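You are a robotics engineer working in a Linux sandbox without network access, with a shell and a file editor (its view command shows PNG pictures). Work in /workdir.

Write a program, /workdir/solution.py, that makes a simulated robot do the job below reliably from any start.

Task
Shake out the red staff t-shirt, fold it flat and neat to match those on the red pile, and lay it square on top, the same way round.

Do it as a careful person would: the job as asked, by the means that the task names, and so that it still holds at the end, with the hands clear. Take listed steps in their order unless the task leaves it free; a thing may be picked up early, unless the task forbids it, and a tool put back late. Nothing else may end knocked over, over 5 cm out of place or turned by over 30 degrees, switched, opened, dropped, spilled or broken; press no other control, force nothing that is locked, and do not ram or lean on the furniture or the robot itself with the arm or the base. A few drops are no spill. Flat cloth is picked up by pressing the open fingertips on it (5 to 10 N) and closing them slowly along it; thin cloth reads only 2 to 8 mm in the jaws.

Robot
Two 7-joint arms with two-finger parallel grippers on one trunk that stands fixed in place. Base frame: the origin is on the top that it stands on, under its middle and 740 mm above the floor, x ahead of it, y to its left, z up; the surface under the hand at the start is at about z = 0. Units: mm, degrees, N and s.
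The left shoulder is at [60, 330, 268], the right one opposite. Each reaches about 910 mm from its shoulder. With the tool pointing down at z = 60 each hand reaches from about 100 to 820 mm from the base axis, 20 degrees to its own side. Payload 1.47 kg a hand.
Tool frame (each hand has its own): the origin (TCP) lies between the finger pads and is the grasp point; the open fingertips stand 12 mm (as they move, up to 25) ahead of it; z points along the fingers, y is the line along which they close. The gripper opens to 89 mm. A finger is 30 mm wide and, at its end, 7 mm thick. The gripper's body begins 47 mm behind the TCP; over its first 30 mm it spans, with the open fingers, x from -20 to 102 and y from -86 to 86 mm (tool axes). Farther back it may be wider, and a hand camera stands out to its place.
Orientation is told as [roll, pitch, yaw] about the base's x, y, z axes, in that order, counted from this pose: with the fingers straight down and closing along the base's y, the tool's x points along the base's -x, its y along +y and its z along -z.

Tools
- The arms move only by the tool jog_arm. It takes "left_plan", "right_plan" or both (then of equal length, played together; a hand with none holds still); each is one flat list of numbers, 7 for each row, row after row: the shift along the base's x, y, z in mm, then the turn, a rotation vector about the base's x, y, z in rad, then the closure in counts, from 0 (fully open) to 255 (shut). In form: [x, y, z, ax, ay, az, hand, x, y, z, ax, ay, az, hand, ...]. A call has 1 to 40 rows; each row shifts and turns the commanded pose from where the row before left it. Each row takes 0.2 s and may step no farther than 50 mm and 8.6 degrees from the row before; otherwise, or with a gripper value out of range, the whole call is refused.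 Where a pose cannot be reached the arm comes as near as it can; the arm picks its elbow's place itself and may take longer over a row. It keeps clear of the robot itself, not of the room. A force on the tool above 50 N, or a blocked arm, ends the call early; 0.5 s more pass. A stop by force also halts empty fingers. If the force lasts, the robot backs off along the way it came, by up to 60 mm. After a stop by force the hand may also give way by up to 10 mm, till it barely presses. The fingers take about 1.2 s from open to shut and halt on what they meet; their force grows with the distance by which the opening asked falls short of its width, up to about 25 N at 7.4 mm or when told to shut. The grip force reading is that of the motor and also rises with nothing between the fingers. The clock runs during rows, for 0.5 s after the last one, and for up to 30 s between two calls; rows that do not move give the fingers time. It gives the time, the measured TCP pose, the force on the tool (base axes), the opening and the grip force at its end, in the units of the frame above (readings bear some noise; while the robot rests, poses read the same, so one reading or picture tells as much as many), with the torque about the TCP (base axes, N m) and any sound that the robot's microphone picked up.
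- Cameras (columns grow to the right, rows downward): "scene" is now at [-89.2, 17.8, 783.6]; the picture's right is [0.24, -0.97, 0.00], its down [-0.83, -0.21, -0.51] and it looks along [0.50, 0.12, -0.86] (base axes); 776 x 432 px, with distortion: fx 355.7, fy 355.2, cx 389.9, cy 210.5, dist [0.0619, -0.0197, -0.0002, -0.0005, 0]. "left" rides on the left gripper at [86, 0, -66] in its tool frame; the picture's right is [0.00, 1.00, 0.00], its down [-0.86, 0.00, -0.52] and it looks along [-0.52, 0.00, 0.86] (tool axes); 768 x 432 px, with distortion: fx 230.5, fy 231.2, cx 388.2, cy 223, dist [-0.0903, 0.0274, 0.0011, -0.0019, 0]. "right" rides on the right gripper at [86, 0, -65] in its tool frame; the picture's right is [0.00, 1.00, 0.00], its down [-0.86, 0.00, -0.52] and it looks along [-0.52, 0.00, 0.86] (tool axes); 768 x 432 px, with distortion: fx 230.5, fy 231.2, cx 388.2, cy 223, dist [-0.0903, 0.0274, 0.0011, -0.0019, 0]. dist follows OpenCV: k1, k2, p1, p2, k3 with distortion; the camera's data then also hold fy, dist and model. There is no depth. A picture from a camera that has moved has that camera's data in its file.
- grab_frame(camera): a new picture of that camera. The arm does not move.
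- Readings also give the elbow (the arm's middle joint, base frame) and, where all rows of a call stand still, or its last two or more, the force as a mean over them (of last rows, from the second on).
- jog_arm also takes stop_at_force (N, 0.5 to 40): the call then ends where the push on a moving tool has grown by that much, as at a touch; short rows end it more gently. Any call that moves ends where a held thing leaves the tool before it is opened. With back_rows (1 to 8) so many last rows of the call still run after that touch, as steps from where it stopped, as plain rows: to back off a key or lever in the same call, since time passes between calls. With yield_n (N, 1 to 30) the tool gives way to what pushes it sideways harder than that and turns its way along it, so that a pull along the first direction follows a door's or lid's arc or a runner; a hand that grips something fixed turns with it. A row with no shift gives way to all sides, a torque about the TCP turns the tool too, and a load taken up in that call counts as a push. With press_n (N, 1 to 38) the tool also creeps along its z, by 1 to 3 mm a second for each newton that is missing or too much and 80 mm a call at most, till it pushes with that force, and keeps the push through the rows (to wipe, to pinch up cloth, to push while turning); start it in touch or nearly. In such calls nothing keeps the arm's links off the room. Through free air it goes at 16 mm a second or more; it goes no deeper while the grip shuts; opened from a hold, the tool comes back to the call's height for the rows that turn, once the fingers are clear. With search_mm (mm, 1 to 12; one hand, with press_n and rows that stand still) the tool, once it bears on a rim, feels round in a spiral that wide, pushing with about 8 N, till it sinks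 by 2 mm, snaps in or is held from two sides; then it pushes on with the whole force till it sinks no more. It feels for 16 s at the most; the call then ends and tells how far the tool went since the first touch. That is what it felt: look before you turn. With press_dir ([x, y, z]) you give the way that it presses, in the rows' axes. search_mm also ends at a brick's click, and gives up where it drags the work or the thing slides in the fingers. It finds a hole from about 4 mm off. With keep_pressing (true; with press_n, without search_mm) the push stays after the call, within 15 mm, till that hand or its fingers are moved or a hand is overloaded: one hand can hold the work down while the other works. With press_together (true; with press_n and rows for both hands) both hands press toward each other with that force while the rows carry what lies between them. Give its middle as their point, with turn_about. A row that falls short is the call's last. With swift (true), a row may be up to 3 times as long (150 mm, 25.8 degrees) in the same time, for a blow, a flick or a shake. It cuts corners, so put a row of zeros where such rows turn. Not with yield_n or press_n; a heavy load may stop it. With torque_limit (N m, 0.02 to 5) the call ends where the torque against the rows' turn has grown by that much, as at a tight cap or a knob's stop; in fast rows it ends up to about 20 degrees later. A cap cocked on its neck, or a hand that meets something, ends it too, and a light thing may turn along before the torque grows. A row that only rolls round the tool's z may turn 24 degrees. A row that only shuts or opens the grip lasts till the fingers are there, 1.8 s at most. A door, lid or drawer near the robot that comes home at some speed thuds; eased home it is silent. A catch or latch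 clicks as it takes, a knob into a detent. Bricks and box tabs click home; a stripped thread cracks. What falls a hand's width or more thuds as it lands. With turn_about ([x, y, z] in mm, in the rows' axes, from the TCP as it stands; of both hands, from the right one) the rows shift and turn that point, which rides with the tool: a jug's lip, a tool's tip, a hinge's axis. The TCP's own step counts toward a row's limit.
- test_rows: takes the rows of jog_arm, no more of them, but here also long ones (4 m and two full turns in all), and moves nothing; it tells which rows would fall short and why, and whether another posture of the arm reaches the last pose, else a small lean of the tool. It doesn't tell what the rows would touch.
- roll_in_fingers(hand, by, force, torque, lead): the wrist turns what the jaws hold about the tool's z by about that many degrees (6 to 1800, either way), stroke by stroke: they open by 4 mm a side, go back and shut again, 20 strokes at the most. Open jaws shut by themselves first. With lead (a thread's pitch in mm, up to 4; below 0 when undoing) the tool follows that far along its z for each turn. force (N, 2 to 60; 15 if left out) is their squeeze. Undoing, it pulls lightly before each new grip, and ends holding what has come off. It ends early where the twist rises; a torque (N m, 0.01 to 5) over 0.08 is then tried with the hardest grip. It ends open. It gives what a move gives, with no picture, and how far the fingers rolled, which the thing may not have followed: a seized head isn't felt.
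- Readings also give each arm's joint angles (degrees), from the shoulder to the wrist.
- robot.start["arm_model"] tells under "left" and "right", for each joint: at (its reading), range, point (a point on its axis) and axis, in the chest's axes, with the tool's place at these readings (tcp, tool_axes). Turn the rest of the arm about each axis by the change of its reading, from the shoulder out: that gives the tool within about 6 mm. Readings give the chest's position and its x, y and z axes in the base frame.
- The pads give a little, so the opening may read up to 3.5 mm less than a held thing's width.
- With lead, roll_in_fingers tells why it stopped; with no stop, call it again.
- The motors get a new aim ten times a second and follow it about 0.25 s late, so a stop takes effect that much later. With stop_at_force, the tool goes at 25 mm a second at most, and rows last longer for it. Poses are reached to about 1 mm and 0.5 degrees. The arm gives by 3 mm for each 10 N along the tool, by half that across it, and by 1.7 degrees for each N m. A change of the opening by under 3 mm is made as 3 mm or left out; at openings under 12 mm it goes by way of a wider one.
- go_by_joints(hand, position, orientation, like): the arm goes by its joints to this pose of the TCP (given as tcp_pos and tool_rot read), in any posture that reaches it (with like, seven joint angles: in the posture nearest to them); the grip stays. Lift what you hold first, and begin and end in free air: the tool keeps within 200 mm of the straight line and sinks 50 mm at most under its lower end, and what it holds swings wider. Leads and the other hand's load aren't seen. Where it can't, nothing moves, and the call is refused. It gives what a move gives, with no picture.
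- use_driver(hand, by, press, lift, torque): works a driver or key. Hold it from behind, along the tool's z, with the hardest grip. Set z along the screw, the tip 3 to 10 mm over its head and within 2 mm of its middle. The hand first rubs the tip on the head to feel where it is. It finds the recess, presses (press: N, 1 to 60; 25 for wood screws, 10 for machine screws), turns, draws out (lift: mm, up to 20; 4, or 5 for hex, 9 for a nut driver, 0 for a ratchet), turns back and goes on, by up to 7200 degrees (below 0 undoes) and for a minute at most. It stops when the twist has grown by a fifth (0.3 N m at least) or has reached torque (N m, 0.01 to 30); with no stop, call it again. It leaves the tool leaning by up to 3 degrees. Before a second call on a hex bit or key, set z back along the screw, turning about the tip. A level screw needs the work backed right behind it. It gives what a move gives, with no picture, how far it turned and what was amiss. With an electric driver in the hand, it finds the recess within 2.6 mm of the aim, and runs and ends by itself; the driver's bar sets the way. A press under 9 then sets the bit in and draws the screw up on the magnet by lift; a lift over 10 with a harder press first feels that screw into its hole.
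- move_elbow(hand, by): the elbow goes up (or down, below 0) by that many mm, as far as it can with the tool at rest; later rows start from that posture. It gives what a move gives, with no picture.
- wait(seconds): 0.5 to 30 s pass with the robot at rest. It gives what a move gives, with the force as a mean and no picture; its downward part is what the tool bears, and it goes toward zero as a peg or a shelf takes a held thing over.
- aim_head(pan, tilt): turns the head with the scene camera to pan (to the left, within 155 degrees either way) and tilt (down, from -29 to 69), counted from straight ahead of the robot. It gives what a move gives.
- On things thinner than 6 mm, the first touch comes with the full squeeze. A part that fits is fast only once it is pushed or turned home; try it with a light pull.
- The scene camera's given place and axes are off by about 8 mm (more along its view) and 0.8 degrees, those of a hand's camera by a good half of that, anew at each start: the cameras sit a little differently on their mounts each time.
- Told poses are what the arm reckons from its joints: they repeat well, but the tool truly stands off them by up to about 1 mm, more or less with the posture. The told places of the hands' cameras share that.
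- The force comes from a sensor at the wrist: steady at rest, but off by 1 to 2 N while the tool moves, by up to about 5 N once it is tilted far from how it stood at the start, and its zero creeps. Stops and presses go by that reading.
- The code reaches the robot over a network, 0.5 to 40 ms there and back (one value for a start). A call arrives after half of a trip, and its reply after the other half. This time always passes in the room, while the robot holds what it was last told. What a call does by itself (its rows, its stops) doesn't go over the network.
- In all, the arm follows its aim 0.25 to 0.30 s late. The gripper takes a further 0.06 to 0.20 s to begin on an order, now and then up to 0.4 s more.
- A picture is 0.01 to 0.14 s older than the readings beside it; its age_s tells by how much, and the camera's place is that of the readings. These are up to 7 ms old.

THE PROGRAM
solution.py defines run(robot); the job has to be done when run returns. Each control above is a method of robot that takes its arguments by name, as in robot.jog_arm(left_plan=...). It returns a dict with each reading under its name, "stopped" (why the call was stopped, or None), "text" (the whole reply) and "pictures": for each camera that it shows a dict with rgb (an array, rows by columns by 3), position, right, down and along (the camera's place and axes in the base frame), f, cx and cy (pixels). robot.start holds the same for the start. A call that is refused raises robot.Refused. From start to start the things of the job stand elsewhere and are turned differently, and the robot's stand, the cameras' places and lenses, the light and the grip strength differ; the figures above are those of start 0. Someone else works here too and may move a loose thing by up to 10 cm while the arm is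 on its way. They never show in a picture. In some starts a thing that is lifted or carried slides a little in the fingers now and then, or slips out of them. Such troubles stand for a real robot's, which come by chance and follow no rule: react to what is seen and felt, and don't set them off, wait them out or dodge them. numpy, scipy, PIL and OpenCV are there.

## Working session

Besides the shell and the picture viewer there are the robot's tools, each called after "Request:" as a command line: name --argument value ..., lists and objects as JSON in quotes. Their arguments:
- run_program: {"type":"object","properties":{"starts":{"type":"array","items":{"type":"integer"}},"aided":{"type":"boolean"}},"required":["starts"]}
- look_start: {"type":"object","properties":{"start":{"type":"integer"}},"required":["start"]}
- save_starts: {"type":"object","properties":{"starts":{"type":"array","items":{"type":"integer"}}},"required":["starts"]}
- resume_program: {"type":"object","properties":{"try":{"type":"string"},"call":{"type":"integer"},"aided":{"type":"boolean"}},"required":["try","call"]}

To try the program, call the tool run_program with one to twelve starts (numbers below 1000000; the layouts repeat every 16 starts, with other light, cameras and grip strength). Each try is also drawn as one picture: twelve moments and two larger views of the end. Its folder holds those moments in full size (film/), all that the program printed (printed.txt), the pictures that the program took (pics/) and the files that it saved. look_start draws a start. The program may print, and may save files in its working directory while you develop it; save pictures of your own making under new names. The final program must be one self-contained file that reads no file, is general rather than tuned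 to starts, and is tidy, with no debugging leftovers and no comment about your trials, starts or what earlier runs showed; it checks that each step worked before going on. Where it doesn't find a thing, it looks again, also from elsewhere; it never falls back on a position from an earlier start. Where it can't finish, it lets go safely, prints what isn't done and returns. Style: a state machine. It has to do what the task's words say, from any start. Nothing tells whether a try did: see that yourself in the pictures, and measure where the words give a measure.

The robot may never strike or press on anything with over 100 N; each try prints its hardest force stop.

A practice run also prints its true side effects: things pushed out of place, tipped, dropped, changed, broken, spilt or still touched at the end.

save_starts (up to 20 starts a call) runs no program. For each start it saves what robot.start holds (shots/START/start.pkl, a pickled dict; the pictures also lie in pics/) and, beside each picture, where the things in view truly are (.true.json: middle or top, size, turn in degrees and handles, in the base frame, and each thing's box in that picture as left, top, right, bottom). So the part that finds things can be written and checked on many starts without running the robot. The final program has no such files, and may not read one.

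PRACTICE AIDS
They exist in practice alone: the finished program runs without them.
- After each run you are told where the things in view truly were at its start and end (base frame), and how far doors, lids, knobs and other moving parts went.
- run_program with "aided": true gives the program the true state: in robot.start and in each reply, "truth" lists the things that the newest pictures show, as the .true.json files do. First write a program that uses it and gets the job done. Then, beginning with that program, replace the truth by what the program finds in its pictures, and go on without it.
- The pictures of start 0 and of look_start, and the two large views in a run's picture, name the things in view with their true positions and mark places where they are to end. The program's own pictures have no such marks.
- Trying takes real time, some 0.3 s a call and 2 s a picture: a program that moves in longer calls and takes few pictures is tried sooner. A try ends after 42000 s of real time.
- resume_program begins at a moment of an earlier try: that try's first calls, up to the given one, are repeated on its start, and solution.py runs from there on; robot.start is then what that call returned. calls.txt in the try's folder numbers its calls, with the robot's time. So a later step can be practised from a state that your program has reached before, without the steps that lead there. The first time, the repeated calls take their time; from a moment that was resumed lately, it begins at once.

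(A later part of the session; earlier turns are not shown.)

```bash
cd /workdir && cat dev/job.py
```

```text
# ----------------------------------------------------------------- the job

PARK = {"left": vec(280, 330, 380), "right": vec(330, -420, 380)}
ELBOW_OUT = [50, -45, -25, 122, -18, 100, -150]
TABLE_GAZES = ((0, 55), (-35, 50), (35, 50))
CURTAIN_GAZE = (0, 36)
BEFORE_PINCH = 27.0     # height of the TCP over flat cloth at which open fingertips are about to touch it
MOST_SETBACKS = 6


def note(*a): pass
VAR = {}


class Job:
    """Each state is a method that returns the next state."""

    def __init__(self, robot):
        self.arms = Arms(robot)
        self.pile = None
        self.sighting = None        # the pile as the head's camera last saw it
        self.gaze = TABLE_GAZES[0]
        self.span = None            # distance between the hands at which the cloth is about to be taut
        self.shoulder = None        # where the shirt can be taken up again while it lies flat
        self.corner_tries = 0

    # ---- shared steps

    def both(self, waypoints, **options):
        """Carries the shirt along waypoints(hand, side)."""
        return self.arms.carry({h: waypoints(h, SIDE[h]) for h in HANDS}, **options)

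    def park(self):
        arms = self.arms
        arms.move({h: [Pose(arms.pos(h) + max(0, 250 - arms.pos(h)[2]) * UP, grip=OPEN),
                       Pose(rot=tool(60 * SIDE[h])) if arms.turned(h) else Pose(),
                       Pose(PARK[h], tool())] for h in HANDS})

    def let_go(self, away, grip=120):
        arms = self.arms
        arms.move({h: [Pose(grip=grip), Pose(arms.pos(h) + away)] for h in HANDS})

    def stretch(self, most, pull, step):
        """Parts the hands until the cloth between them is taut. Gives their distance."""
        arms = self.arms
        line = arms.pos("left") - arms.pos("right")
        span = np.linalg.norm(line)
        line /= span

        def tension():
            return (arms.force("right") - arms.force("left")) @ line / 2
        while span < most and tension() < pull:
            span += step
            self.both(lambda h, s: Pose(arms.pos(h) + s * step / 2 * line))
        return span

    # ---- finding the pile

    def follow_pile(self):
        """Looks whether the pile has been shifted, and keeps track of it. True if it has."""
        before = self.sighting
        now = find_pile(self.arms.look_ahead(*self.gaze), before.logo, 220)
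        note("follow", now and (np.round(now.logo - before.logo), round(now.azimuth - before.azimuth, 1),
                                round(now.length - before.length), round(now.width - before.width)))
        if now is None or max(abs(now.length - before.length), abs(now.width - before.width)) > 20:
            return False
        if np.linalg.norm(now.logo - before.logo) < 4 and abs(wrap(now.azimuth - before.azimuth)) < 2:
            return False
        self.pile, self.sighting = self.pile.shifted(before, now), now
        return True

    def survey(self):
        """Finds the pile, feels its height, and learns on it how the right hand's camera sits."""
        arms = self.arms
        for hand in HANDS:
            if abs(arms.now[hand + "_joint angles"][0] - ELBOW_OUT[0]) > 50:
                arms.set_posture(hand, PARK[hand], ELBOW_OUT)
        self.park()
        for self.gaze in TABLE_GAZES:
            rough = find_pile(arms.look_ahead(*self.gaze), vec(450, 0, 35), 550)
            if rough is not None:
                break
        else:
            raise Setback("the pile is not in sight")
        arms.mount_errors.clear()
        cams = []
        for along, across, up, turn in ((0, 110, 340, 90), (-130, 0, 300, 0), (-60, -60, 300, -90), (-110, 50, 220, 45)):
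            arms.move({"right": camera_over(rough.at(along, across, up), wrap(rough.azimuth) + turn)})
            cams.append(arms.look("right"))
        arms.move({"right": Pose(rough.at(0, 0, 50), grip=SHUT)})
        arms.touch(["right"], 4)
        near = vec(*rough.logo[:2], arms.pos("right")[2] - TIP)
        self.park()
        marks = [find_logo(cam, near, 150) for cam in cams]
        if any(mark is None or np.linalg.norm(mark - near) > 50 for mark in marks):
            raise Setback("the pile was not where it had been seen")
        error = mount_error(cams, marks, near[2])
        sightings = [find_pile(remounted(cam, error), near, 150) for cam in cams[:2]]
        if None in sightings:
            raise Setback("the pile could not be measured")
        self.pile, self.sighting = Pile.between(sightings), rough
        note("pile", self.pile, "error", np.round(error * [57, 57, 57, 1, 1, 1], 2))
        if self.follow_pile():
            self.pile = None
            raise Setback("the pile was shifted while it was measured")
        arms.mount_errors["right"] = error
        return self.grab

    # ---- opening the shirt

    def find_heap(self, cam):
        """The middle of the loose shirt, and a spot halfway to its rim on the side away from the pile."""
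        view = View.flat(cam, vec(400, 0, 55), 0, (330, 520), 3.0)
        heap = loose_cloth(cam, view, self.pile, 8000)
        if heap is None:
            return None
        middle = view.centre(heap)
        away = level(azimuth_of(middle - self.pile.centre) - 6)
        spot = middle + 0.55 * ((view.points[heap] - middle) @ away).max() * away
        inner = view.points[~view.grown(~heap, 15)]
        return (middle, inner[np.argmin(np.linalg.norm(inner - spot, axis=1))]) if len(inner) else None

    def grab(self):
        """Takes the heap by its top."""
        arms = self.arms
        found = next(filter(None, (self.find_heap(arms.look_ahead(*gaze)) for gaze in TABLE_GAZES)), None)
        for height in (98, 65, 35):
            if found is not None:
                arms.move({"right": Pose(vec(*found[0][:2], 300), tool(0, -5), OPEN)})
                found = self.find_heap(arms.look("right"))
            if found is None:
                raise Setback("the shirt is not in sight")
            spot = found[1]
            note("heap", found[0].round(), spot.round())
            arms.move({"right": [Pose(vec(*spot[:2], 200), tool()), Pose(vec(*spot[:2], height)), Pose(grip=SHUT)]})
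            if arms.holds("right"):
                return self.first_corner
        raise Setback("the heap could not be gripped")

    def take_shoulder(self):
        """Takes up the flat shirt again beside its neck."""
        arms, spot = self.arms, self.shoulder
        self.shoulder = None
        arms.move({"right": [Pose(spot + 200 * UP, tool(), 150), Pose(spot + BEFORE_PINCH * UP)]})
        if not arms.pinch(["right"]):
            raise Setback("the shoulder could not be pinched")
        return self.first_corner

    def take_tip(self, hand, tip, outward):
        """Looks closely at a tip of the cloth that lies on the table, and pinches it."""
        arms, inward = self.arms, outward + 180

        def facing():
            return tool(np.clip(wrap(inward), -35, 35))
        for _ in range(2):
            arms.carry({hand: Pose(tip + 20 * level(inward) + 120 * UP, facing(), VAR.get("open" + hand, 80))})
            view = View.flat(arms.look(hand), tip, 0, (130, 130), 1.5)
            found = find_tip(view, cloth_of(view), outward, tip)
            if found is None:
                break
            tip, inward = found
            note("tip", tip.round(), round(inward))
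            spot = vec(*(tip + 22 * level(inward))[:2], BEFORE_PINCH)
            arms.carry({hand: [Pose(spot + 40 * UP, facing()), Pose(spot)]})
            if arms.pinch([hand]):
                return
        raise Setback("a corner could not be pinched")

    def trailing_tip(self, outward):
        """The tip of the cloth on the table that lies farthest toward that azimuth."""
        cam = self.arms.look_ahead(*TABLE_GAZES[0])
        view = View.flat(cam, vec(330, 0, 5), 0, (210, 230), 2.0)
        cloth = loose_cloth(cam, view, self.pile, 2000)
        found = None if cloth is None else find_tip(view, cloth, outward)
        if found is None:
            raise Setback("no corner came to lie on the table")
        note("trailing", found[0].round(), round(found[1]))
        return found[0]

    def first_corner(self):
        """The shirt hangs from the right hand. Its lowest tip is drawn over the table for the left to take."""
        arms, heading, turn = self.arms, -48, VAR.get("turn", 0)
        top = vec(290, 40, 800)
        arms.carry({"right": [Pose(vec(*arms.pos("right")[:2], 400)), Pose(vec(300, 40, 500), tool(turn)),
                              Pose(top, tool(turn, 70, 45)), Pose()],
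                    "left": [Pose(), Pose(vec(260, 400, 300), tool()),
                             Pose(vec(260, 400, 150), tool(0, 50, -80), 80), Pose()]}, rows=[1, 1, 1, 3])
        found = lowest_tip(arms.look("left"), self.pile, top + vec(15, 15), level(0), 200)
        if found is None:
            raise Setback("the shirt does not hang from the hand")
        length = np.clip(top[2] - found[1], 400, 740)
        note("hang", found[0].round(), round(length))
        start = vec(225, 85, length + 15)
        end = start + 370 * level(heading) - 225 * UP
        arms.carry({"right": [Pose(p, reaching("right", p, turn, least, 45)) for p, least in
                              ((start + 40 * UP, 50), (start, 45), (end, 10))],
                    "left": [Pose(vec(280, 350, 250), tool()), Pose(), Pose()]})
        self.take_tip("left", self.trailing_tip(heading + 180), heading + 180)
        self.span = length - 100
        arms.carry({"left": Pose(vec(300, 100, 250)), "right": Pose(vec(400, -220, 480), tool())})
        self.corner_tries = 0
        return self.second_corner

    def second_corner(self):
        """The shirt hangs stretched between the hands. The right one changes over to its lowest tip."""
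        arms, span = self.arms, self.span

        def curtain(x, left_y, z):
            ends = {"left": vec(x, left_y, z), "right": vec(x, left_y - np.sqrt(span ** 2 - 50 ** 2), z + 50)}
            return {h: Pose(ends[h], reaching(h, ends[h], 0)) for h in HANDS}
        arms.carry(curtain(440, span / 2, 620))
        span = self.stretch(820, pull=1.4, step=20) - 10
        left = arms.pos("left")
        found = lowest_tip(arms.look_ahead(*CURTAIN_GAZE), self.pile, vec(425, 0, 700), level(90), 450, bias=0.6)
        note("curtain", round(span), found and (found[0].round(), "depth", round(left[2] - found[0][2])))
        if found is None or left[2] - found[0][2] < 220:
            raise Setback("no corner hangs down between the hands")
        depth, aside = left[2] - found[0][2], np.clip(left[1] - found[0][1], 120, 300)
        path = [curtain(x, aside, depth + z) for x, z in ((240, 90), (195, 30), (260, -10), (520, -185))]
        self.both(lambda h, s: [poses[h] for poses in path])
        tip = self.trailing_tip(155)
        drop = self.pile.at(0, 0, 100)
        arms.carry({"right": [Pose(drop), Pose(grip=60), Pose(drop + vec(-40, 0, 130))]})
        self.take_tip("right", tip, 155)
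        self.corner_tries += 1
        return self.shake_out

    def shake_out(self):
        """Holds the shirt up, shakes it, and sees whether it hangs open from its hem."""
        arms = self.arms
        arms.carry({"left": [Pose(vec(400, 200, 350), tool(40, 10)), Pose(vec(330, 165, 760), tool(70, 55))],
                    "right": [Pose(vec(330, -130, 350), tool(-40, 10)), Pose(vec(330, -165, 760), tool(-70, 55))]})
        self.span = self.stretch(470, pull=2.5, step=13)
        up = {h: arms.pos(h) for h in HANDS}
        self.both(lambda h, s: [Pose(up[h] - 110 * UP), Pose(), Pose(up[h]), Pose()] * 2, step=150, swift=True)
        fill, front = hangs_open(arms.look_ahead(*CURTAIN_GAZE), up["left"], up["right"])
        note("open", round(self.span), round(fill, 2), front)
        if self.span < 470 and fill > 0.9:
            return self.spread
        if self.corner_tries >= 2:
            raise Setback("the shirt would not hang open")
        self.span -= 10
        return self.second_corner

    # ---- folding

    def abreast(self, middle, half, turn, path, **options):
        """Carries the shirt along the pile's length, one hand on each side of the line `middle`.

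        The path gives (along, up) of the fingertips: once for both, or the left's and then the right's.
        """
        def waypoints(hand, side):
            places = [p[:2] if hand == "left" else p[-2:] for p in path]
            tips = [self.pile.at(along, middle + side * half, up) for along, up in places]
            yaw = wrap(self.pile.azimuth + 180) + side * turn
            return [fingertips(tip, reaching(hand, tip + TIP * UP, yaw)) for tip in tips]
        self.both(waypoints, **options)

    def look_down(self, along, across):
        """A picture of the shirt from above. The left hand waits beside it."""
        pile, yaw = self.pile, wrap(self.pile.azimuth + 90)
        self.arms.move({"right": camera_over(pile.at(along, across, 330), yaw),
                        "left": Pose(pile.at(-90, 420, 200), tool(wrap(pile.azimuth - 90)))})
        return self.arms.look("right")

    def cloth_on_line(self, cam, middle, azimuth, reach):
        """Where the cloth begins and ends on a level line, counted from its middle."""
        view = View.flat(cam, middle, azimuth, (reach, 12), 1.5)
        strips = view.blobs(view.opened(view.red, 6), 400)
        if not strips:
            raise Setback("the shirt does not lie where it was laid")
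        return view.s[strips[0]].min(), view.s[strips[0]].max()

    def pinch_pair(self, spots, yaws, grip):
        arms = self.arms
        arms.move({h: [Pose(vec(*spots[h][:2], 200), tool(yaws[h]), grip), Pose(spots[h] + BEFORE_PINCH * UP)] for h in HANDS})
        if not arms.pinch(HANDS):
            self.let_go(100 * UP, grip)
            raise Setback("the flat shirt could not be pinched")
        self.shoulder = None

    def spread(self):
        """Lays the shirt half on the pile, with its top tucked under and its hem over the table's edge."""
        table, half = -self.pile.centre[2], self.span / 2 - 4
        self.abreast(440, half, 70, [(-190, 640)])
        self.follow_pile()
        self.abreast(136, half, 70, [(0, 680), (45, 670), (55, 625), (180, 520), (160, 488),
                                     (-298, 61, -298, 81), (-323, 30 + table, -323, 21)], step=40)
        self.let_go(120 * UP, 100)
        return self.fold_in_half

    def fold_in_half(self):
        """Lifts the shirt by its waist and lays it down doubled, with the chest on top."""
        pile, table = self.pile, -self.pile.centre[2]
        logo = find_logo(self.look_down(0, 170), pile.at(10, 125), 150)
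        if logo is None:
            self.shoulder = pile.at(60, 250, table)
            raise Setback("the shirt lies on its face")
        along, across = pile.place_of(logo)
        note("spread logo", round(along), round(across))
        self.shoulder = pile.at(along + 60, across - 120)
        waist = along - 131
        edge = self.cloth_on_line(self.arms.look("left"), pile.at(waist, 330, table + 4), pile.azimuth - 90, 110)
        near, far = min(across + 198, 330 + edge[1] - 28), max(across - 203, 30 - pile.width / 2)
        note("edge", round(330 + edge[1] - across))
        self.pinch_pair({"left": pile.at(waist, near, table), "right": pile.at(waist, far)},
                        {h: wrap(pile.azimuth + 180) + 90 * SIDE[h] for h in HANDS}, 110)
        middle = 115 + (near + far) / 2 - across
        self.abreast(middle, (near - far) / 2, 90, [(-38, 160), (62, 400)])
        half = self.stretch(470, pull=0.8, step=10) / 2
        note("half", round(half))
        self.abreast(middle, half, 90,
                     [(197, 401), (197, 356, 192, 356), (167, 311, 132, 311), (-103, 46, -138, 46), (-163, 16 + table, -163, 16)], step=35)
        self.let_go(100 * UP - 30 * level(pile.azimuth))
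        return self.fold_sides

    def fold_sides(self):
        """Lifts the doubled shirt along one side's fold, and lays it on the pile, the other side tucked under."""
        pile, table = self.pile, -self.pile.centre[2]
        cam = self.look_down(-10, 240)
        logo = find_logo(cam, pile.at(-60, 115, 8), 120)
        if logo is None:
            raise Setback("the doubled shirt does not show its print")
        along, across = pile.place_of(logo)
        self.shoulder = pile.at(along + 205, across - 80, 5)
        line = across + 130
        fold, shoulder = self.cloth_on_line(cam, pile.at(0, line, table + 10), pile.azimuth, 260)
        ends = {"left": fold + 30, "right": min(shoulder - 25, fold + 276)}
        note("sheet logo", round(along), round(across), "ends", round(fold), round(shoulder))
        yaws = {"left": wrap(pile.azimuth + 180), "right": wrap(pile.azimuth)}
        self.pinch_pair({h: pile.at(ends[h], line, table + 7) for h in HANDS}, yaws, 85)

        def sideways(path, toward=None, **options):
            def waypoint(hand, along, across, up, lean):
                tip = self.pile.at(along + ends[hand] - ends["left"], across, up)
                return fingertips(tip, reaching(hand, tip + TIP * UP, yaws[hand], lean, toward))
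            self.both(lambda h, s: [waypoint(h, *place) for place in path], **options)
        sideways([(-135, 200, 200, 0), (-135, 170, 450, 0), (-200, 260, 500, 0), (-330, 350, 500, 10)])
        self.arms.look("right")
        self.follow_pile()
        sideways([(-200, 240, 522, 0), (-120, 140, 522, 0)])
        sideways([(-120, 100, 522, 0), (-120, 78, 475, 0), (-120, -65, 354, 0), (-120, -157, 264, 0),
                  (-124, -102, 250, 0), (-138, 72, 88, 20), (-141, 119, 18, 30)], pile.azimuth + 90, step=35)
        self.let_go(60 * UP + 50 * level(pile.azimuth - 90), 150)
        return self.inspect

    def inspect(self):
        pile = self.pile
        self.arms.move({"left": Pose(pile.at(-150, 400, 250), tool(46), OPEN),
                        "right": Pose(pile.at(60, 200, 250), grip=OPEN)})
        self.arms.move({"right": camera_over(pile.at(0, 110, 360), wrap(pile.azimuth + 90))})
        note("packet", find_pile(self.arms.look("right"), pile.logo + 16 * UP, 150))
        self.arms.move({"right": camera_over(pile.at(-150, 0, 300), wrap(pile.azimuth))})
        note("packet", find_pile(self.arms.look("right"), pile.logo + 16 * UP, 150))
        self.park()
        self.arms.look_ahead(-15, 52)
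```

```bash
cd /workdir && cat dev/base.py dev/arms.py
```

```text
"""Shake out a crumpled t-shirt, fold it and lay it on its pile."""
from dataclasses import dataclass

import cv2
import numpy as np
from scipy.optimize import least_squares
from scipy.spatial.transform import Rotation

HANDS = ("left", "right")
SIDE = {"left": 1, "right": -1}
OPEN, SHUT = 0, 255
TIP = 25.0          # shut fingertips ahead of the TCP
TOOL_DOWN = np.diag([-1.0, 1.0, -1.0])
UP = np.array([0.0, 0.0, 1.0])


# ---------------------------------------------------------------- geometry

def vec(x, y, z=0.0):
    return np.array([x, y, z], float)


def level(azimuth):
    """The level unit vector at this azimuth."""
    return vec(np.cos(np.radians(azimuth)), np.sin(np.radians(azimuth)))


def azimuth_of(v):
    return np.degrees(np.arctan2(v[1], v[0]))


def wrap(angle):
    return (angle + 180.0) % 360.0 - 180.0


def tool(yaw=0.0, tilt=0.0, toward=0.0):
    """A tool turned by yaw, whose fingers then lean by tilt toward an azimuth."""
    lean = Rotation.from_rotvec(-np.radians(tilt) * level(toward + 90))
    return (lean * Rotation.from_euler("z", yaw, degrees=True)).as_matrix() @ TOOL_DOWN


def reaching(hand, pos, yaw, least=0, toward=None):
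    """A tool turned by yaw that leans no more than the arm needs to reach pos with ease."""
    d = pos - vec(60, 330 * SIDE[hand], 268)

    def arm_length(rot):
        wrist = d - 247 * rot[:, 2]
        axial = wrist @ rot[:, 2]
        return np.hypot(axial, np.linalg.norm(wrist - axial * rot[:, 2]) - 76)
    options = [tool(yaw, tilt, azimuth_of(d) if toward is None else toward) for tilt in range(least, 80, 2)]
    return next((rot for rot in options if arm_length(rot) < 600), min(options, key=arm_length))


def project(cam, points):
    """Pixels of base-frame points; far outside the picture where unseen."""
    d = np.asarray(points, float) - cam["position"]
    depth = d @ cam["along"]
    x = d @ cam["right"] / np.maximum(depth, 1.0)
    y = d @ cam["down"] / np.maximum(depth, 1.0)
    k1, k2, p1, p2, k3 = cam["dist"]
    r2 = x * x + y * y
    gain = 1 + k1 * r2 + k2 * r2 ** 2 + k3 * r2 ** 3
    u = cam["f"] * (x * gain + 2 * p1 * x * y + p2 * (r2 + 2 * x * x)) + cam["cx"]
    v = cam["fy"] * (y * gain + p1 * (r2 + 2 * y * y) + 2 * p2 * x * y) + cam["cy"]
    corner = (cam["cx"] ** 2 + cam["cy"] ** 2) / cam["f"] ** 2
    unseen = (depth <= 1.0) | (r2 > 1.4 * corner)
    return np.stack([np.where(unseen, -1e4, u), np.where(unseen, -1e4, v)], -1)


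def axes_of(cam):
    return np.stack([cam["right"], cam["down"], cam["along"]], 1)


def remounted(cam, error):
    """The camera, turned by error[:3] and shifted by error[3:] in its own axes."""
    right, down, along = (axes_of(cam) @ Rotation.from_rotvec(error[:3]).as_matrix()).T
    return {**cam, "right": right, "down": down, "along": along,
            "position": cam["position"] + axes_of(cam) @ error[3:]}


def mount_error(cams, marks, height):
    """How a hand camera sits off its mount, from where it saw one mark of known height."""
    usual = np.array([0.005, 0.005, 0.005, 3.0, 3.0, 6.0])
    sights = [axes_of(cam).T @ (mark - cam["position"]) for cam, mark in zip(cams, marks)]

    def misfit(error):
        spots = []
        for cam, sight in zip(cams, sights):
            cam = remounted(cam, error)
            ray = axes_of(cam) @ sight
            spots.append(cam["position"] + ray * (height - cam["position"][2]) / ray[2])
        return np.concatenate([(spots - np.mean(spots, 0)).ravel(), error / usual])
    return least_squares(misfit, np.zeros(6), x_scale=usual).x


# ------------------------------------------------------------------ vision

class View:
    """A picture redrawn to scale on a plane.

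    Rows run along `ahead`, columns along `aside`, both counted in mm from `origin`.
    """

    def __init__(self, cam, origin, ahead, aside, reach, pixel=2.0):
        self.origin, self.ahead, self.aside, self.pixel = origin, ahead, aside, pixel
        self.s, self.t = np.meshgrid(np.arange(-reach[0], reach[0] + 0.1, pixel),
                                     np.arange(-reach[1], reach[1] + 0.1, pixel), indexing="ij")
        self.points = self.point(self.s[..., None], self.t[..., None])
        uv = project(cam, self.points).astype(np.float32)
        height, width = cam["rgb"].shape[:2]
        self.seen = (uv >= 0).all(-1) & (uv[..., 0] < width - 1) & (uv[..., 1] < height - 1)
        smooth = cv2.GaussianBlur(cam["rgb"].astype(np.float32), (0, 0), 0.6)
        self.rgb = cv2.remap(smooth, uv[..., 0], uv[..., 1], cv2.INTER_LINEAR) + 4.0
        r, g, b = np.moveaxis(self.rgb, -1, 0)
        self.red = self.seen & (r > 1.6 * g) & (g - b < 0.2 * (r - b))

    @classmethod
    def flat(cls, cam, origin, azimuth, reach, pixel=2.0):
        return cls(cam, origin, level(azimuth), level(azimuth + 90), reach, pixel)

    def point(self, s, t):
        return self.origin + s * self.ahead + t * self.aside

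    def centre(self, mask):
        return self.points[mask].mean(0)

    def area(self, mask):
        return mask.sum() * self.pixel ** 2

    def disc(self, size):
        n = 2 * int(size / self.pixel / 2) + 1
        return cv2.getStructuringElement(cv2.MORPH_ELLIPSE, (n, n))

    def opened(self, mask, size):
        return cv2.morphologyEx(mask.astype(np.uint8), cv2.MORPH_OPEN, self.disc(size)) > 0

    def closed(self, mask, size):
        return cv2.morphologyEx(mask.astype(np.uint8), cv2.MORPH_CLOSE, self.disc(size)) > 0

    def grown(self, mask, by):
        return cv2.dilate(mask.astype(np.uint8), self.disc(2 * by)) > 0

    def blobs(self, mask, least):
        """The connected parts of a mask of at least that area, the largest first."""
        _, labels, stats, _ = cv2.connectedComponentsWithStats(mask.astype(np.uint8), connectivity=4)
        areas = stats[1:, cv2.CC_STAT_AREA] * self.pixel ** 2
        return [labels == i + 1 for i in np.argsort(-areas) if areas[i] >= least]


# ------------------------------------------------------------------ motion

class Setback(Exception):
    """A step did not work; the shirt has to be taken up afresh."""


@dataclass
class Pose:
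    """A waypoint of one hand. What is left out stays as it is."""
    pos: np.ndarray = None
    rot: np.ndarray = None
    grip: int = None


def fingertips(at, rot):
    """The waypoint that brings the shut fingertips to a point."""
    return Pose(at - TIP * rot[:, 2], rot)


def camera_over(point, yaw):
    """The waypoint that brings an upright hand's camera to a point."""
    return Pose(point + 86 * level(yaw) - 66 * UP, tool(yaw))


class Arms:
    """Moves the hands through waypoints and keeps the latest readings."""

    def __init__(self, robot):
        self.robot = robot
        self.now = robot.start
        self.aim = {h: self.measured(h) for h in HANDS}
        self.mount_errors = {}
        self.grip = {h: int(np.clip(255 * (1 - self.width(h) / 89), 0, 255)) for h in HANDS}

    def measured(self, hand):
        rot = Rotation.from_euler("xyz", self.now[hand + "_tool_rot"], degrees=True).as_matrix()
        return np.array(self.now[hand + "_tcp_pos"], float), rot @ TOOL_DOWN

    def pos(self, hand):
        return self.aim[hand][0].copy()

    def width(self, hand):
        return self.now[hand + "_width"]

    def force(self, hand):
        return np.array(self.now[hand + "_force"], float)

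    def turned(self, hand):
        """Whether the hand is turned far from straight ahead."""
        return self.aim[hand][1][1, 1] < 0

    def holds(self, hand):
        return self.grip[hand] == SHUT and self.width(hand) > 0.6

    def look(self, camera):
        cam = self.robot.grab_frame(camera=camera)["pictures"][camera]
        return remounted(cam, self.mount_errors.get(camera, np.zeros(6)))

    def look_ahead(self, pan, tilt):
        if np.abs(np.subtract(self.now["head pan, tilt"], (pan, tilt))).max() > 1:
            self.now = self.robot.aim_head(pan=pan, tilt=tilt)
        return self.look("scene")

    def legs(self, hand, path):
        """The shift, turn and closure of each leg of a path, and the pose at its end."""
        (pos, rot), grip, legs = self.aim[hand], self.grip[hand], []
        for pose in path:
            to_pos = pos if pose.pos is None else pose.pos
            to_rot = rot if pose.rot is None else pose.rot
            grip = grip if pose.grip is None else pose.grip
            legs.append((to_pos - pos, Rotation.from_matrix(to_rot @ rot.T).as_rotvec(), grip))
            pos, rot = to_pos, to_rot
        return legs, (pos, rot)

    def move(self, paths, step=48.0, turn=8.4, rows=1, **options):
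        """Plays the hands' paths together, leg by leg. True if they arrived."""
        plans = {h: self.legs(h, p if isinstance(p, list) else [p]) for h, p in paths.items()}
        counts = np.max([[max(np.linalg.norm(shift) / step, np.degrees(np.linalg.norm(swing)) / turn)
                          for shift, swing, _ in legs] for legs, _ in plans.values()], 0)
        counts = np.maximum(np.ceil(counts), rows).astype(int)
        table = {h: [[*(shift / n), *(swing / n), grip]
                     for (shift, swing, grip), n in zip(legs, counts) for _ in range(n)]
                 for h, (legs, _) in plans.items()}
        for first in range(0, counts.sum(), 40):
            chunk = {h + "_plan": [float(x) for row in table[h][first:first + 40] for x in row] for h in table}
            self.now = self.robot.jog_arm(**chunk, **options)
            if self.now["stopped"]:
                break
        arrived = not self.now["stopped"]
        for hand, (legs, end) in plans.items():
            self.grip[hand] = legs[-1][2]
            pos, rot = self.measured(hand)
            off = (np.linalg.norm(pos - end[0]) > 12
                   or Rotation.from_matrix(rot @ end[1].T).magnitude() > np.radians(5))
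            pressed = "press_n" in options
            self.aim[hand] = (pos, rot) if off or pressed or self.now["stopped"] else end
            arrived = arrived and (pressed or not off)
        return arrived

    def carry(self, paths, **options):
        """Moves with the cloth, and makes sure that it is still held."""
        held = [h for h in HANDS if self.holds(h)]
        arrived = self.move(paths, **options)
        if any(self.grip[h] == SHUT and not self.holds(h) for h in held):
            raise Setback("the shirt slipped out of the fingers")
        return arrived

    def touch(self, hands, force):
        """Lets the fingertips sink until they bear on what lies under them."""
        for _ in range(6):
            self.move({h: Pose() for h in hands}, rows=4, press_n=force)
            if all(self.force(h)[2] > force / 2 for h in hands):
                return
        raise Setback("the fingertips found nothing to bear on")

    def pinch(self, hands):
        """Presses the open fingertips on flat cloth and closes them along it."""
        self.touch(hands, 6)
        self.move({h: [Pose(), Pose(grip=SHUT)] for h in hands}, press_n=6)
        return all(self.holds(h) for h in hands)

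    def set_posture(self, hand, pos, like):
        self.now = self.robot.go_by_joints(hand=hand, position=list(pos), orientation=[0, 0, 0], like=like)
        self.aim[hand] = self.measured(hand)
```

```bash
cd /workdir && cat dev/see.py
```

```text
def filled(mask):
    """The mask with its holes shut."""
    outlines, _ = cv2.findContours(mask.astype(np.uint8), cv2.RETR_EXTERNAL, cv2.CHAIN_APPROX_NONE)
    return cv2.drawContours(np.zeros(mask.shape, np.uint8), outlines, -1, 1, cv2.FILLED) > 0


def cloth_of(view):
    """Red cloth, with its print."""
    red = view.opened(view.red, 6)
    holes = filled(red) & ~red
    for hole in view.blobs(holes, 26000):
        holes &= ~hole
    return red | holes


def ink_of(view):
    """The pale print that red cloth surrounds."""
    cloth = filled(view.closed(view.opened(view.red, 4), 16))
    inside = cloth & view.seen & ~view.red
    for gap in view.blobs(inside, 26000):
        inside &= ~gap
    if not inside.any():
        return inside
    green = view.rgb[..., 1]
    dark = np.median(green[cloth & view.red])
    pale = np.percentile(green[inside], 90)
    return inside & (green > max((dark + pale) / 2, 1.5 * dark))


def logos_in(view):
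    """The solid parts of prints, the largest first."""
    return view.blobs(view.opened(ink_of(view), 14), 1500)


@dataclass
class Pile:
    """The top shirt of the pile: the middle of its top, and where its collar points."""
    centre: np.ndarray
    azimuth: float
    length: float
    width: float
    logo: np.ndarray

    @classmethod
    def between(cls, sightings):
        """The mean of several sightings."""
        centre, length, width, logo, collar = (np.mean(values, 0) for values in zip(
            *[(p.centre, p.length, p.width, p.logo, level(p.azimuth)) for p in sightings]))
        return cls(centre, azimuth_of(collar) % 360, length, width, logo)

    def at(self, along, across, up=0.0):
        """A point counted toward the collar, toward the left hand's side, and upward."""
        return self.centre + along * level(self.azimuth) + across * level(self.azimuth - 90) + up * UP

    def place_of(self, point):
        """How far a point lies toward the collar and toward the left hand's side."""
        d = point - self.centre
        return d @ level(self.azimuth), d @ level(self.azimuth - 90)

    def shifted(self, before, after):
        """The pile after the move that two sightings by one camera show."""
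        turn = wrap(after.azimuth - before.azimuth)
        logo = self.logo + after.logo - before.logo
        centre = logo + Rotation.from_euler("z", turn, degrees=True).apply(self.centre - self.logo)
        return Pile(centre, (self.azimuth + turn) % 360, self.length, self.width, logo)

    def covers(self, points, margin):
        d = points - self.centre
        return ((np.abs(d @ level(self.azimuth)) < self.length / 2 + margin)
                & (np.abs(d @ level(self.azimuth + 90)) < self.width / 2 + margin))


def find_logo(cam, near, reach):
    """The middle of the largest print on the level plane through `near`."""
    view = View.flat(cam, near, 0, (reach, reach), 2.0)
    logos = logos_in(view)
    return view.centre(logos[0]) if logos else None


def shirt_around(cam, logo):
    """The folded shirt that bears this print."""
    view = View.flat(cam, logo, 0, (340, 340), 1.5)
    middle = (view.s.shape[0] // 2, view.s.shape[1] // 2)
    shirt = [b for b in view.blobs(view.opened(cloth_of(view), 30), 30000) if b[middle]]
    if not shirt:
        return None
    shirt = view.grown(shirt[0], 12) & cloth_of(view)
    (x, y), sides, turn = cv2.minAreaRect(view.points[shirt][:, :2].astype(np.float32))
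    length, width = max(sides), min(sides)
    if view.area(shirt) < 0.85 * length * width:
        return None
    centre = vec(x, y, logo[2])
    azimuth = turn if sides[0] > sides[1] else turn + 90
    if (logo - centre) @ level(azimuth) > 0:                    # the print lies toward the folded end
        azimuth += 180
    return Pile(centre, azimuth % 360, length, width, logo)


def find_pile(cam, near, reach):
    """The folded shirt on the level plane through `near`."""
    view = View.flat(cam, near, 0, (reach, reach), 2.0)
    shirts = (shirt_around(cam, view.centre(logo)) for logo in logos_in(view))
    return next((shirt for shirt in shirts if shirt is not None), None)


def hidden_by(pile, cam, view, margin):
    """The part of a view that the pile takes up."""
    hidden = np.zeros(view.red.shape, bool)
    sight = view.points - cam["position"]
    for z in np.linspace(0, pile.centre[2], 4):
        reach = (z - cam["position"][2]) / np.minimum(sight[..., 2:], -1.0)
        hidden |= pile.covers(cam["position"] + reach * sight, margin)
    return hidden


def loose_cloth(cam, view, pile, least):
    """The largest piece of red cloth in a view, apart from the pile."""
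    cloth = cloth_of(view) & ~hidden_by(pile, cam, view, 20)
    pieces = view.blobs(cloth, least)
    return pieces[0] if pieces else None


def find_tip(view, cloth, outward, near=None, within=70):
    """The point of the cloth farthest along `outward`, and the azimuth from it into the cloth."""
    points = view.points[view.opened(cloth, 8)]
    options = points
    if near is not None:
        options = points[np.linalg.norm(points - near, axis=1) < within]
    if len(options) == 0:
        return None
    reach = options @ level(outward)
    tip = options[reach > reach.max() - 4].mean(0)
    body = points[np.linalg.norm(points - tip, axis=1) < 55].mean(0)
    return tip, azimuth_of(body - tip)


def hangs_open(cam, left, right):
    """How much of the space under the two hands the cloth fills, and its print if that shows."""
    view = View(cam, (left + right) / 2 - 330 * UP, UP, level(azimuth_of(left - right)), (330, 330), 3.0)
    half = np.linalg.norm(left - right) / 2
    under = (np.abs(view.t) < half - 50) & (view.s > -170) & (view.s < 250)
    fill = (cloth_of(view) & under).sum() / under.sum()
    logos = [view.centre(b) - view.origin for b in logos_in(view)]
    logos = [p for p in logos if abs(p @ view.aside) < 70 and p[2] > -190]
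    return fill, bool(logos)


def lowest_tip(cam, pile, top, aside, reach, bias=0.0):
    """The tip of cloth that hangs lowest in the upright plane through `top`, and its lowest point.

    With a bias, tips that lie farther along `aside` count as lower.
    """
    view = View(cam, vec(top[0], top[1], top[2] / 2), UP, aside, (top[2] / 2, reach), 3.0)
    cloth = loose_cloth(cam, view, pile, 8000)
    if cloth is None:
        return None
    points = view.points[view.opened(cloth, 9)]
    depth = bias * (points @ aside) - points[:, 2]
    return points[depth > depth.max() - 4].mean(0), points[:, 2].min()


def print_slant(view, logo):
    """By how many degrees the lines of a print are turned from the view's rows."""
    ink = view.points[ink_of(view)] - logo
    ink = ink[(np.abs(ink @ view.aside) < 110) & (np.abs(ink @ view.ahead) < 80)]

    def sharpness(angle):
        rows = ink @ level(azimuth_of(view.ahead) + angle)
        counts = np.histogram(rows, np.arange(-110, 111))[0].astype(np.float32)
        return np.sum(cv2.GaussianBlur(counts[None], (0, 0), 2.0) ** 2)
    return max(np.arange(-12, 12.1, 0.5), key=sharpness)
```

```bash
cd /workdir && cat dev/exp.py dev/x.py dev/t5.py dev/mk.py tools/sheet.py tools/sm.sh; ls runs | tail -30
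```

```text
"""dev wrapper: logging, truth"""
import sys,time
sys.path[:0]=['/workdir/tools']
import numpy as np
from lib0 import log,which,aim,lean
class Spy:
    def __init__(s,r): s.r=r; s.start=r.start; s.T=None; s.t=0; s.npic=3
    def __getattr__(s,n):
        f=getattr(s.r,n)
        def g(**k):
            d=f(**k)
            if n=='grab_frame':
                t=d.get('truth') or []
                t=t.get('things',t) if isinstance(t,dict) else t
                t=[x for x in t if x['name'].startswith('red')]
                if t: s.T=t=t[0]; log('  pic',k['camera'],'own',np.array(t['own_corners']).astype(int).tolist(),'neck',np.array(t['neck']).astype(int).tolist(),'top',t['top_z'],'corners',np.array(t['corners']).astype(int).tolist())
                else: log('  pic',k['camera'])
            elif n!='test_rows':
                s.t=d['time']; I=lambda x:[int(round(v)) for v in x]
                log(f"{n[:3]} t={d['time']}",*[f"{h[0].upper()}{I(d[h+'_tcp_pos'])}{I(d[h+'_tool_rot'])} F{d[h+'_force']} w{d[h+'_width']}" for h in('left','right')],d['stopped'] or '')
                last=d['text'].splitlines()[-1]
                if 'short' in last or 'reach' in last: log('   !!',last[:300])
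            return d
        return g
def drive(job,state,most=30):
    for _ in range(most):
        if state is None: break
        log('==',state.__name__)
        try: state=state()
        except Exception as e:
            import traceback; log(traceback.format_exc()); print('END in',state.__name__,repr(e)); break
"""helpers for resumed experiments"""
import sys
sys.path[:0]=['/workdir/dev','/workdir/tools']
from core import *
from exp import Spy,log,drive
PC={'A':(538,-194),'B':(574,-229),'C':(538,-265),'D':(467,-265),'E':(503,-229)}
def resumed(robot,lay,shut=HANDS):
    sp=Spy(robot); j=Job(sp); j.sp=sp
    j.pile=Pile(vec(*PC[lay],39),226.,365.,280.,None)
    for h in shut: j.arms.grip[h]=SHUT
    return j
def pair(c,heading,half,z,yaw,grip=None,lean_in=0):
    def f(h,s):
        p=vec(c[0],c[1],z)+s*half*level(heading+90)
        y=heading+(yaw[h] if isinstance(yaw,dict) else s*yaw)
        R=reaching(h,p,y)
        if lean_in: R=tool(0,lean_in,heading-90*s)@TOOL_DOWN.T@R
        return Pose(p,R,grip)
    return f
def go(j,*fs,**k):
    return j.arms.move({h:[f(h,SIDE[h]) for f in fs] for h in HANDS},**k)
def tipped(h,tip,yaw,least=0,az=None):
    R=reaching(h,tip+25*UP,yaw,least)
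    return Pose(tip-TIP*R[:,2],R)
def slay(j,off,half,Lh,bh=290,bf=-20,be=282):
    P=j.pile; a=j.arms
    def at(b,z,zr=0): return lambda h,s: tipped(h,P.at(b-188,off+s*half,z-39+(zr if s<0 else 0)),46+70*s)
    go(j,at(bh+30,Lh+70),at(bh+15,Lh+15),at(bh-20,Lh-10),at(bf,Lh-(bh-bf)+20),at(bf+20,Lh-(bh-bf)-5),at(be-70,80,20),at(be,14,39))
def side(j,pb,off0):
    P=j.pile; a=j.arms; Y={'left':46,'right':-134}
    def at(off,z,tl,tr=0):
        def f(h,s):
            R=tool(Y[h],tl if s>0 else tr,-44); return Pose(P.at(pb[h]-188,off,z)-TIP*R[:,2],R)
        return f
    return at
def along(j,off,half,yaw=70):
    P=j.pile
    def at(b,z,bl=None,zl=None):
        def f(h,s):
            bb,zz=(b if bl is None or s<0 else bl),(z if zl is None or s<0 else zl)
            return tipped(h,P.at(bb-188,off+s*half,zz-39),46+yaw*s)
        return f
    return at
def ba(j,p):
    d=p-j.pile.centre; return round(float(d@level(226))+188),round(float(d@level(136)))
def logo_from(j,b,off,z=40):
    a=j.arms; P=j.pile
    a.move({'right':Pose(P.at(b-188,off,290)+vec(-20,0),tool(-10,-10)),'left':Pose(P.at(-100,480,200))})
    L=find_logo(a.look('right'),vec(*P.at(b-188,off)[:2],z),110); log('logo',ba(j,L)); return ba(j,L)
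import sys; sys.path[:0]=['/workdir/tools','/workdir/dev']
from sheet import *
rows=[]
for run in ('022','023','024'):
  for d in dirs(run,'all'):
    L=open(d+'/log.txt').read()
    o=re.search(r'pic right own (.*) neck (.*) top',L[L.index('== grab'):]); own=np.array(eval(o.group(1))); neck=np.array(eval(o.group(2)))
    rot=azimuth_of(neck-own[0])-93.7
    P=Pile(vec(*PC[layout(d)],39),226.,350,275,None); cam=load(pick(d,'grab:right:0'))
    v=View.flat(cam,vec(400,0,55),0,(330,520),3.0); heap=loose_cloth(cam,v,P,8000); mid=v.centre(heap); q=v.points[heap]-mid; r=np.linalg.norm(q,axis=1)
    skew=azimuth_of(-(q*r[:,None]**6).sum(0)); far=azimuth_of(-q[r>r.max()-8].mean(0))
    g=np.log(v.rgb[...,0]); e=np.hypot(*np.gradient(cv2.GaussianBlur(g,(0,0),0.8))); inner=~v.grown(~heap,9); w=e[inner]**2
    cre=azimuth_of(-((v.points[inner]-mid)*w[:,None]).sum(0))
    m=re.search(r'heap \[(.*?)\] \[(.*?)\]',L); a,b=[np.array(x.split(),float) for x in m.groups()]
    h=re.search(r'hang \[.*?\] (\d+)',L).group(1)
    rows.append((rot,skew-rot,far-rot,cre-rot,azimuth_of(b-a)-rot,np.linalg.norm(b-a),float(h)))
R=np.array(sorted(rows)); np.set_printoptions(suppress=True,linewidth=200); print(R.round().astype(int).T); print(R.mean(0).round(1),R.std(0).round(1))
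# joins the parts
import sys
parts=sys.argv[1:] or ['base','see']
open('/workdir/dev/core.py','w').write(''.join(open(f'/workdir/dev/{p}.py').read() for p in parts))
import sys,glob,re; sys.path[:0]=['/workdir/tools','/workdir/dev']
from pv import *
LAY={**{k:'A' for k in (0,4,5,6,7,8,11,14,15)},1:'B',12:'B',2:'C',3:'D',9:'D',13:'D',10:'E'}
# usage: sheet.py out cols z scale reach run starts|all picks   pick = state:cam:index
def pics(d):
    """state -> list of (camera, file)"""
    files=sorted(glob.glob(d+'/pics/*.png')); files=[f for f in files if not f.split('/')[-1].startswith('000')]
    out=[]; st=None; k=0
    for l in open(d+'/log.txt'):
        if l.startswith('=='): st=l.split()[1]
        if l.startswith('  pic'):
            out.append((st,l.split()[1],files[k],l)); k+=1
    return out
def pick(d,p):
    st,cam,i=p.split(':'); f=[x[2] for x in pics(d) if x[0]==st and x[1]==cam]
    try: return f[int(i)]
    except IndexError: return None
def dirs(run,starts):
    ds=sorted(glob.glob(f'runs/{run}_start*'),key=lambda d:int(d.split('start')[1]))
    return [d for d in ds if starts=='all' or d.split('start')[1] in starts.split(',')]
def layout(d): return LAY[int(d.split('start')[1])%16]
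if __name__=='__main__':
    out,cols,z,sc,reach,run,starts=sys.argv[1:8]; ims=[]
    for d in dirs(run,starts):
        for p in sys.argv[8:]:
            f=pick(d,p)
            if not f: continue
            if z=='raw':
                im=cv2.imread(f); r=list(map(int,reach.split(','))); im=cv2.resize(im[r[1]:r[3],r[0]:r[2]],None,fx=float(sc),fy=float(sc),interpolation=cv2.INTER_AREA)
                cv2.putText(im,d.split('start')[1]+'/'+f.split('/')[-1][:-4],(4,14),0,0.5,(0,255,255),1); ims.append(im)
            else: ims.append(pv(f,float(z),PC[layout(d)],float(sc),tuple(map(int,reach.split(',')))))
    sheet(ims,int(cols),out)
#!/bin/bash
# summary of a run's notes
for d in $(ls -d runs/$1_start* | sort -t t -k3 -n); do echo "${d#*start}: $(grep -E "^(${2:-var|open|spread logo|edge|half|sheet logo|curtain|hang|   !!|setback})" $d/log.txt | sed 's/np.float64//g; s/array//g; s/  */ /g; s/(([^)]*), .depth., /d/; s/hang \[[^]]*\]/hang/' | cut -c1-110| tr '\n' ';')"; done
022_start2
022_start3
022_start4
022_start6
022_start7
022_start9
023_start0
023_start1
023_start12
023_start19
023_start2
023_start21
023_start22
023_start24
023_start30
023_start31
023_start6
023_start9
024_start0
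024_start1
024_start16
024_start17
024_start22
024_start32
024_start33
024_start38
024_start48
024_start49
024_start54
024_start6
```

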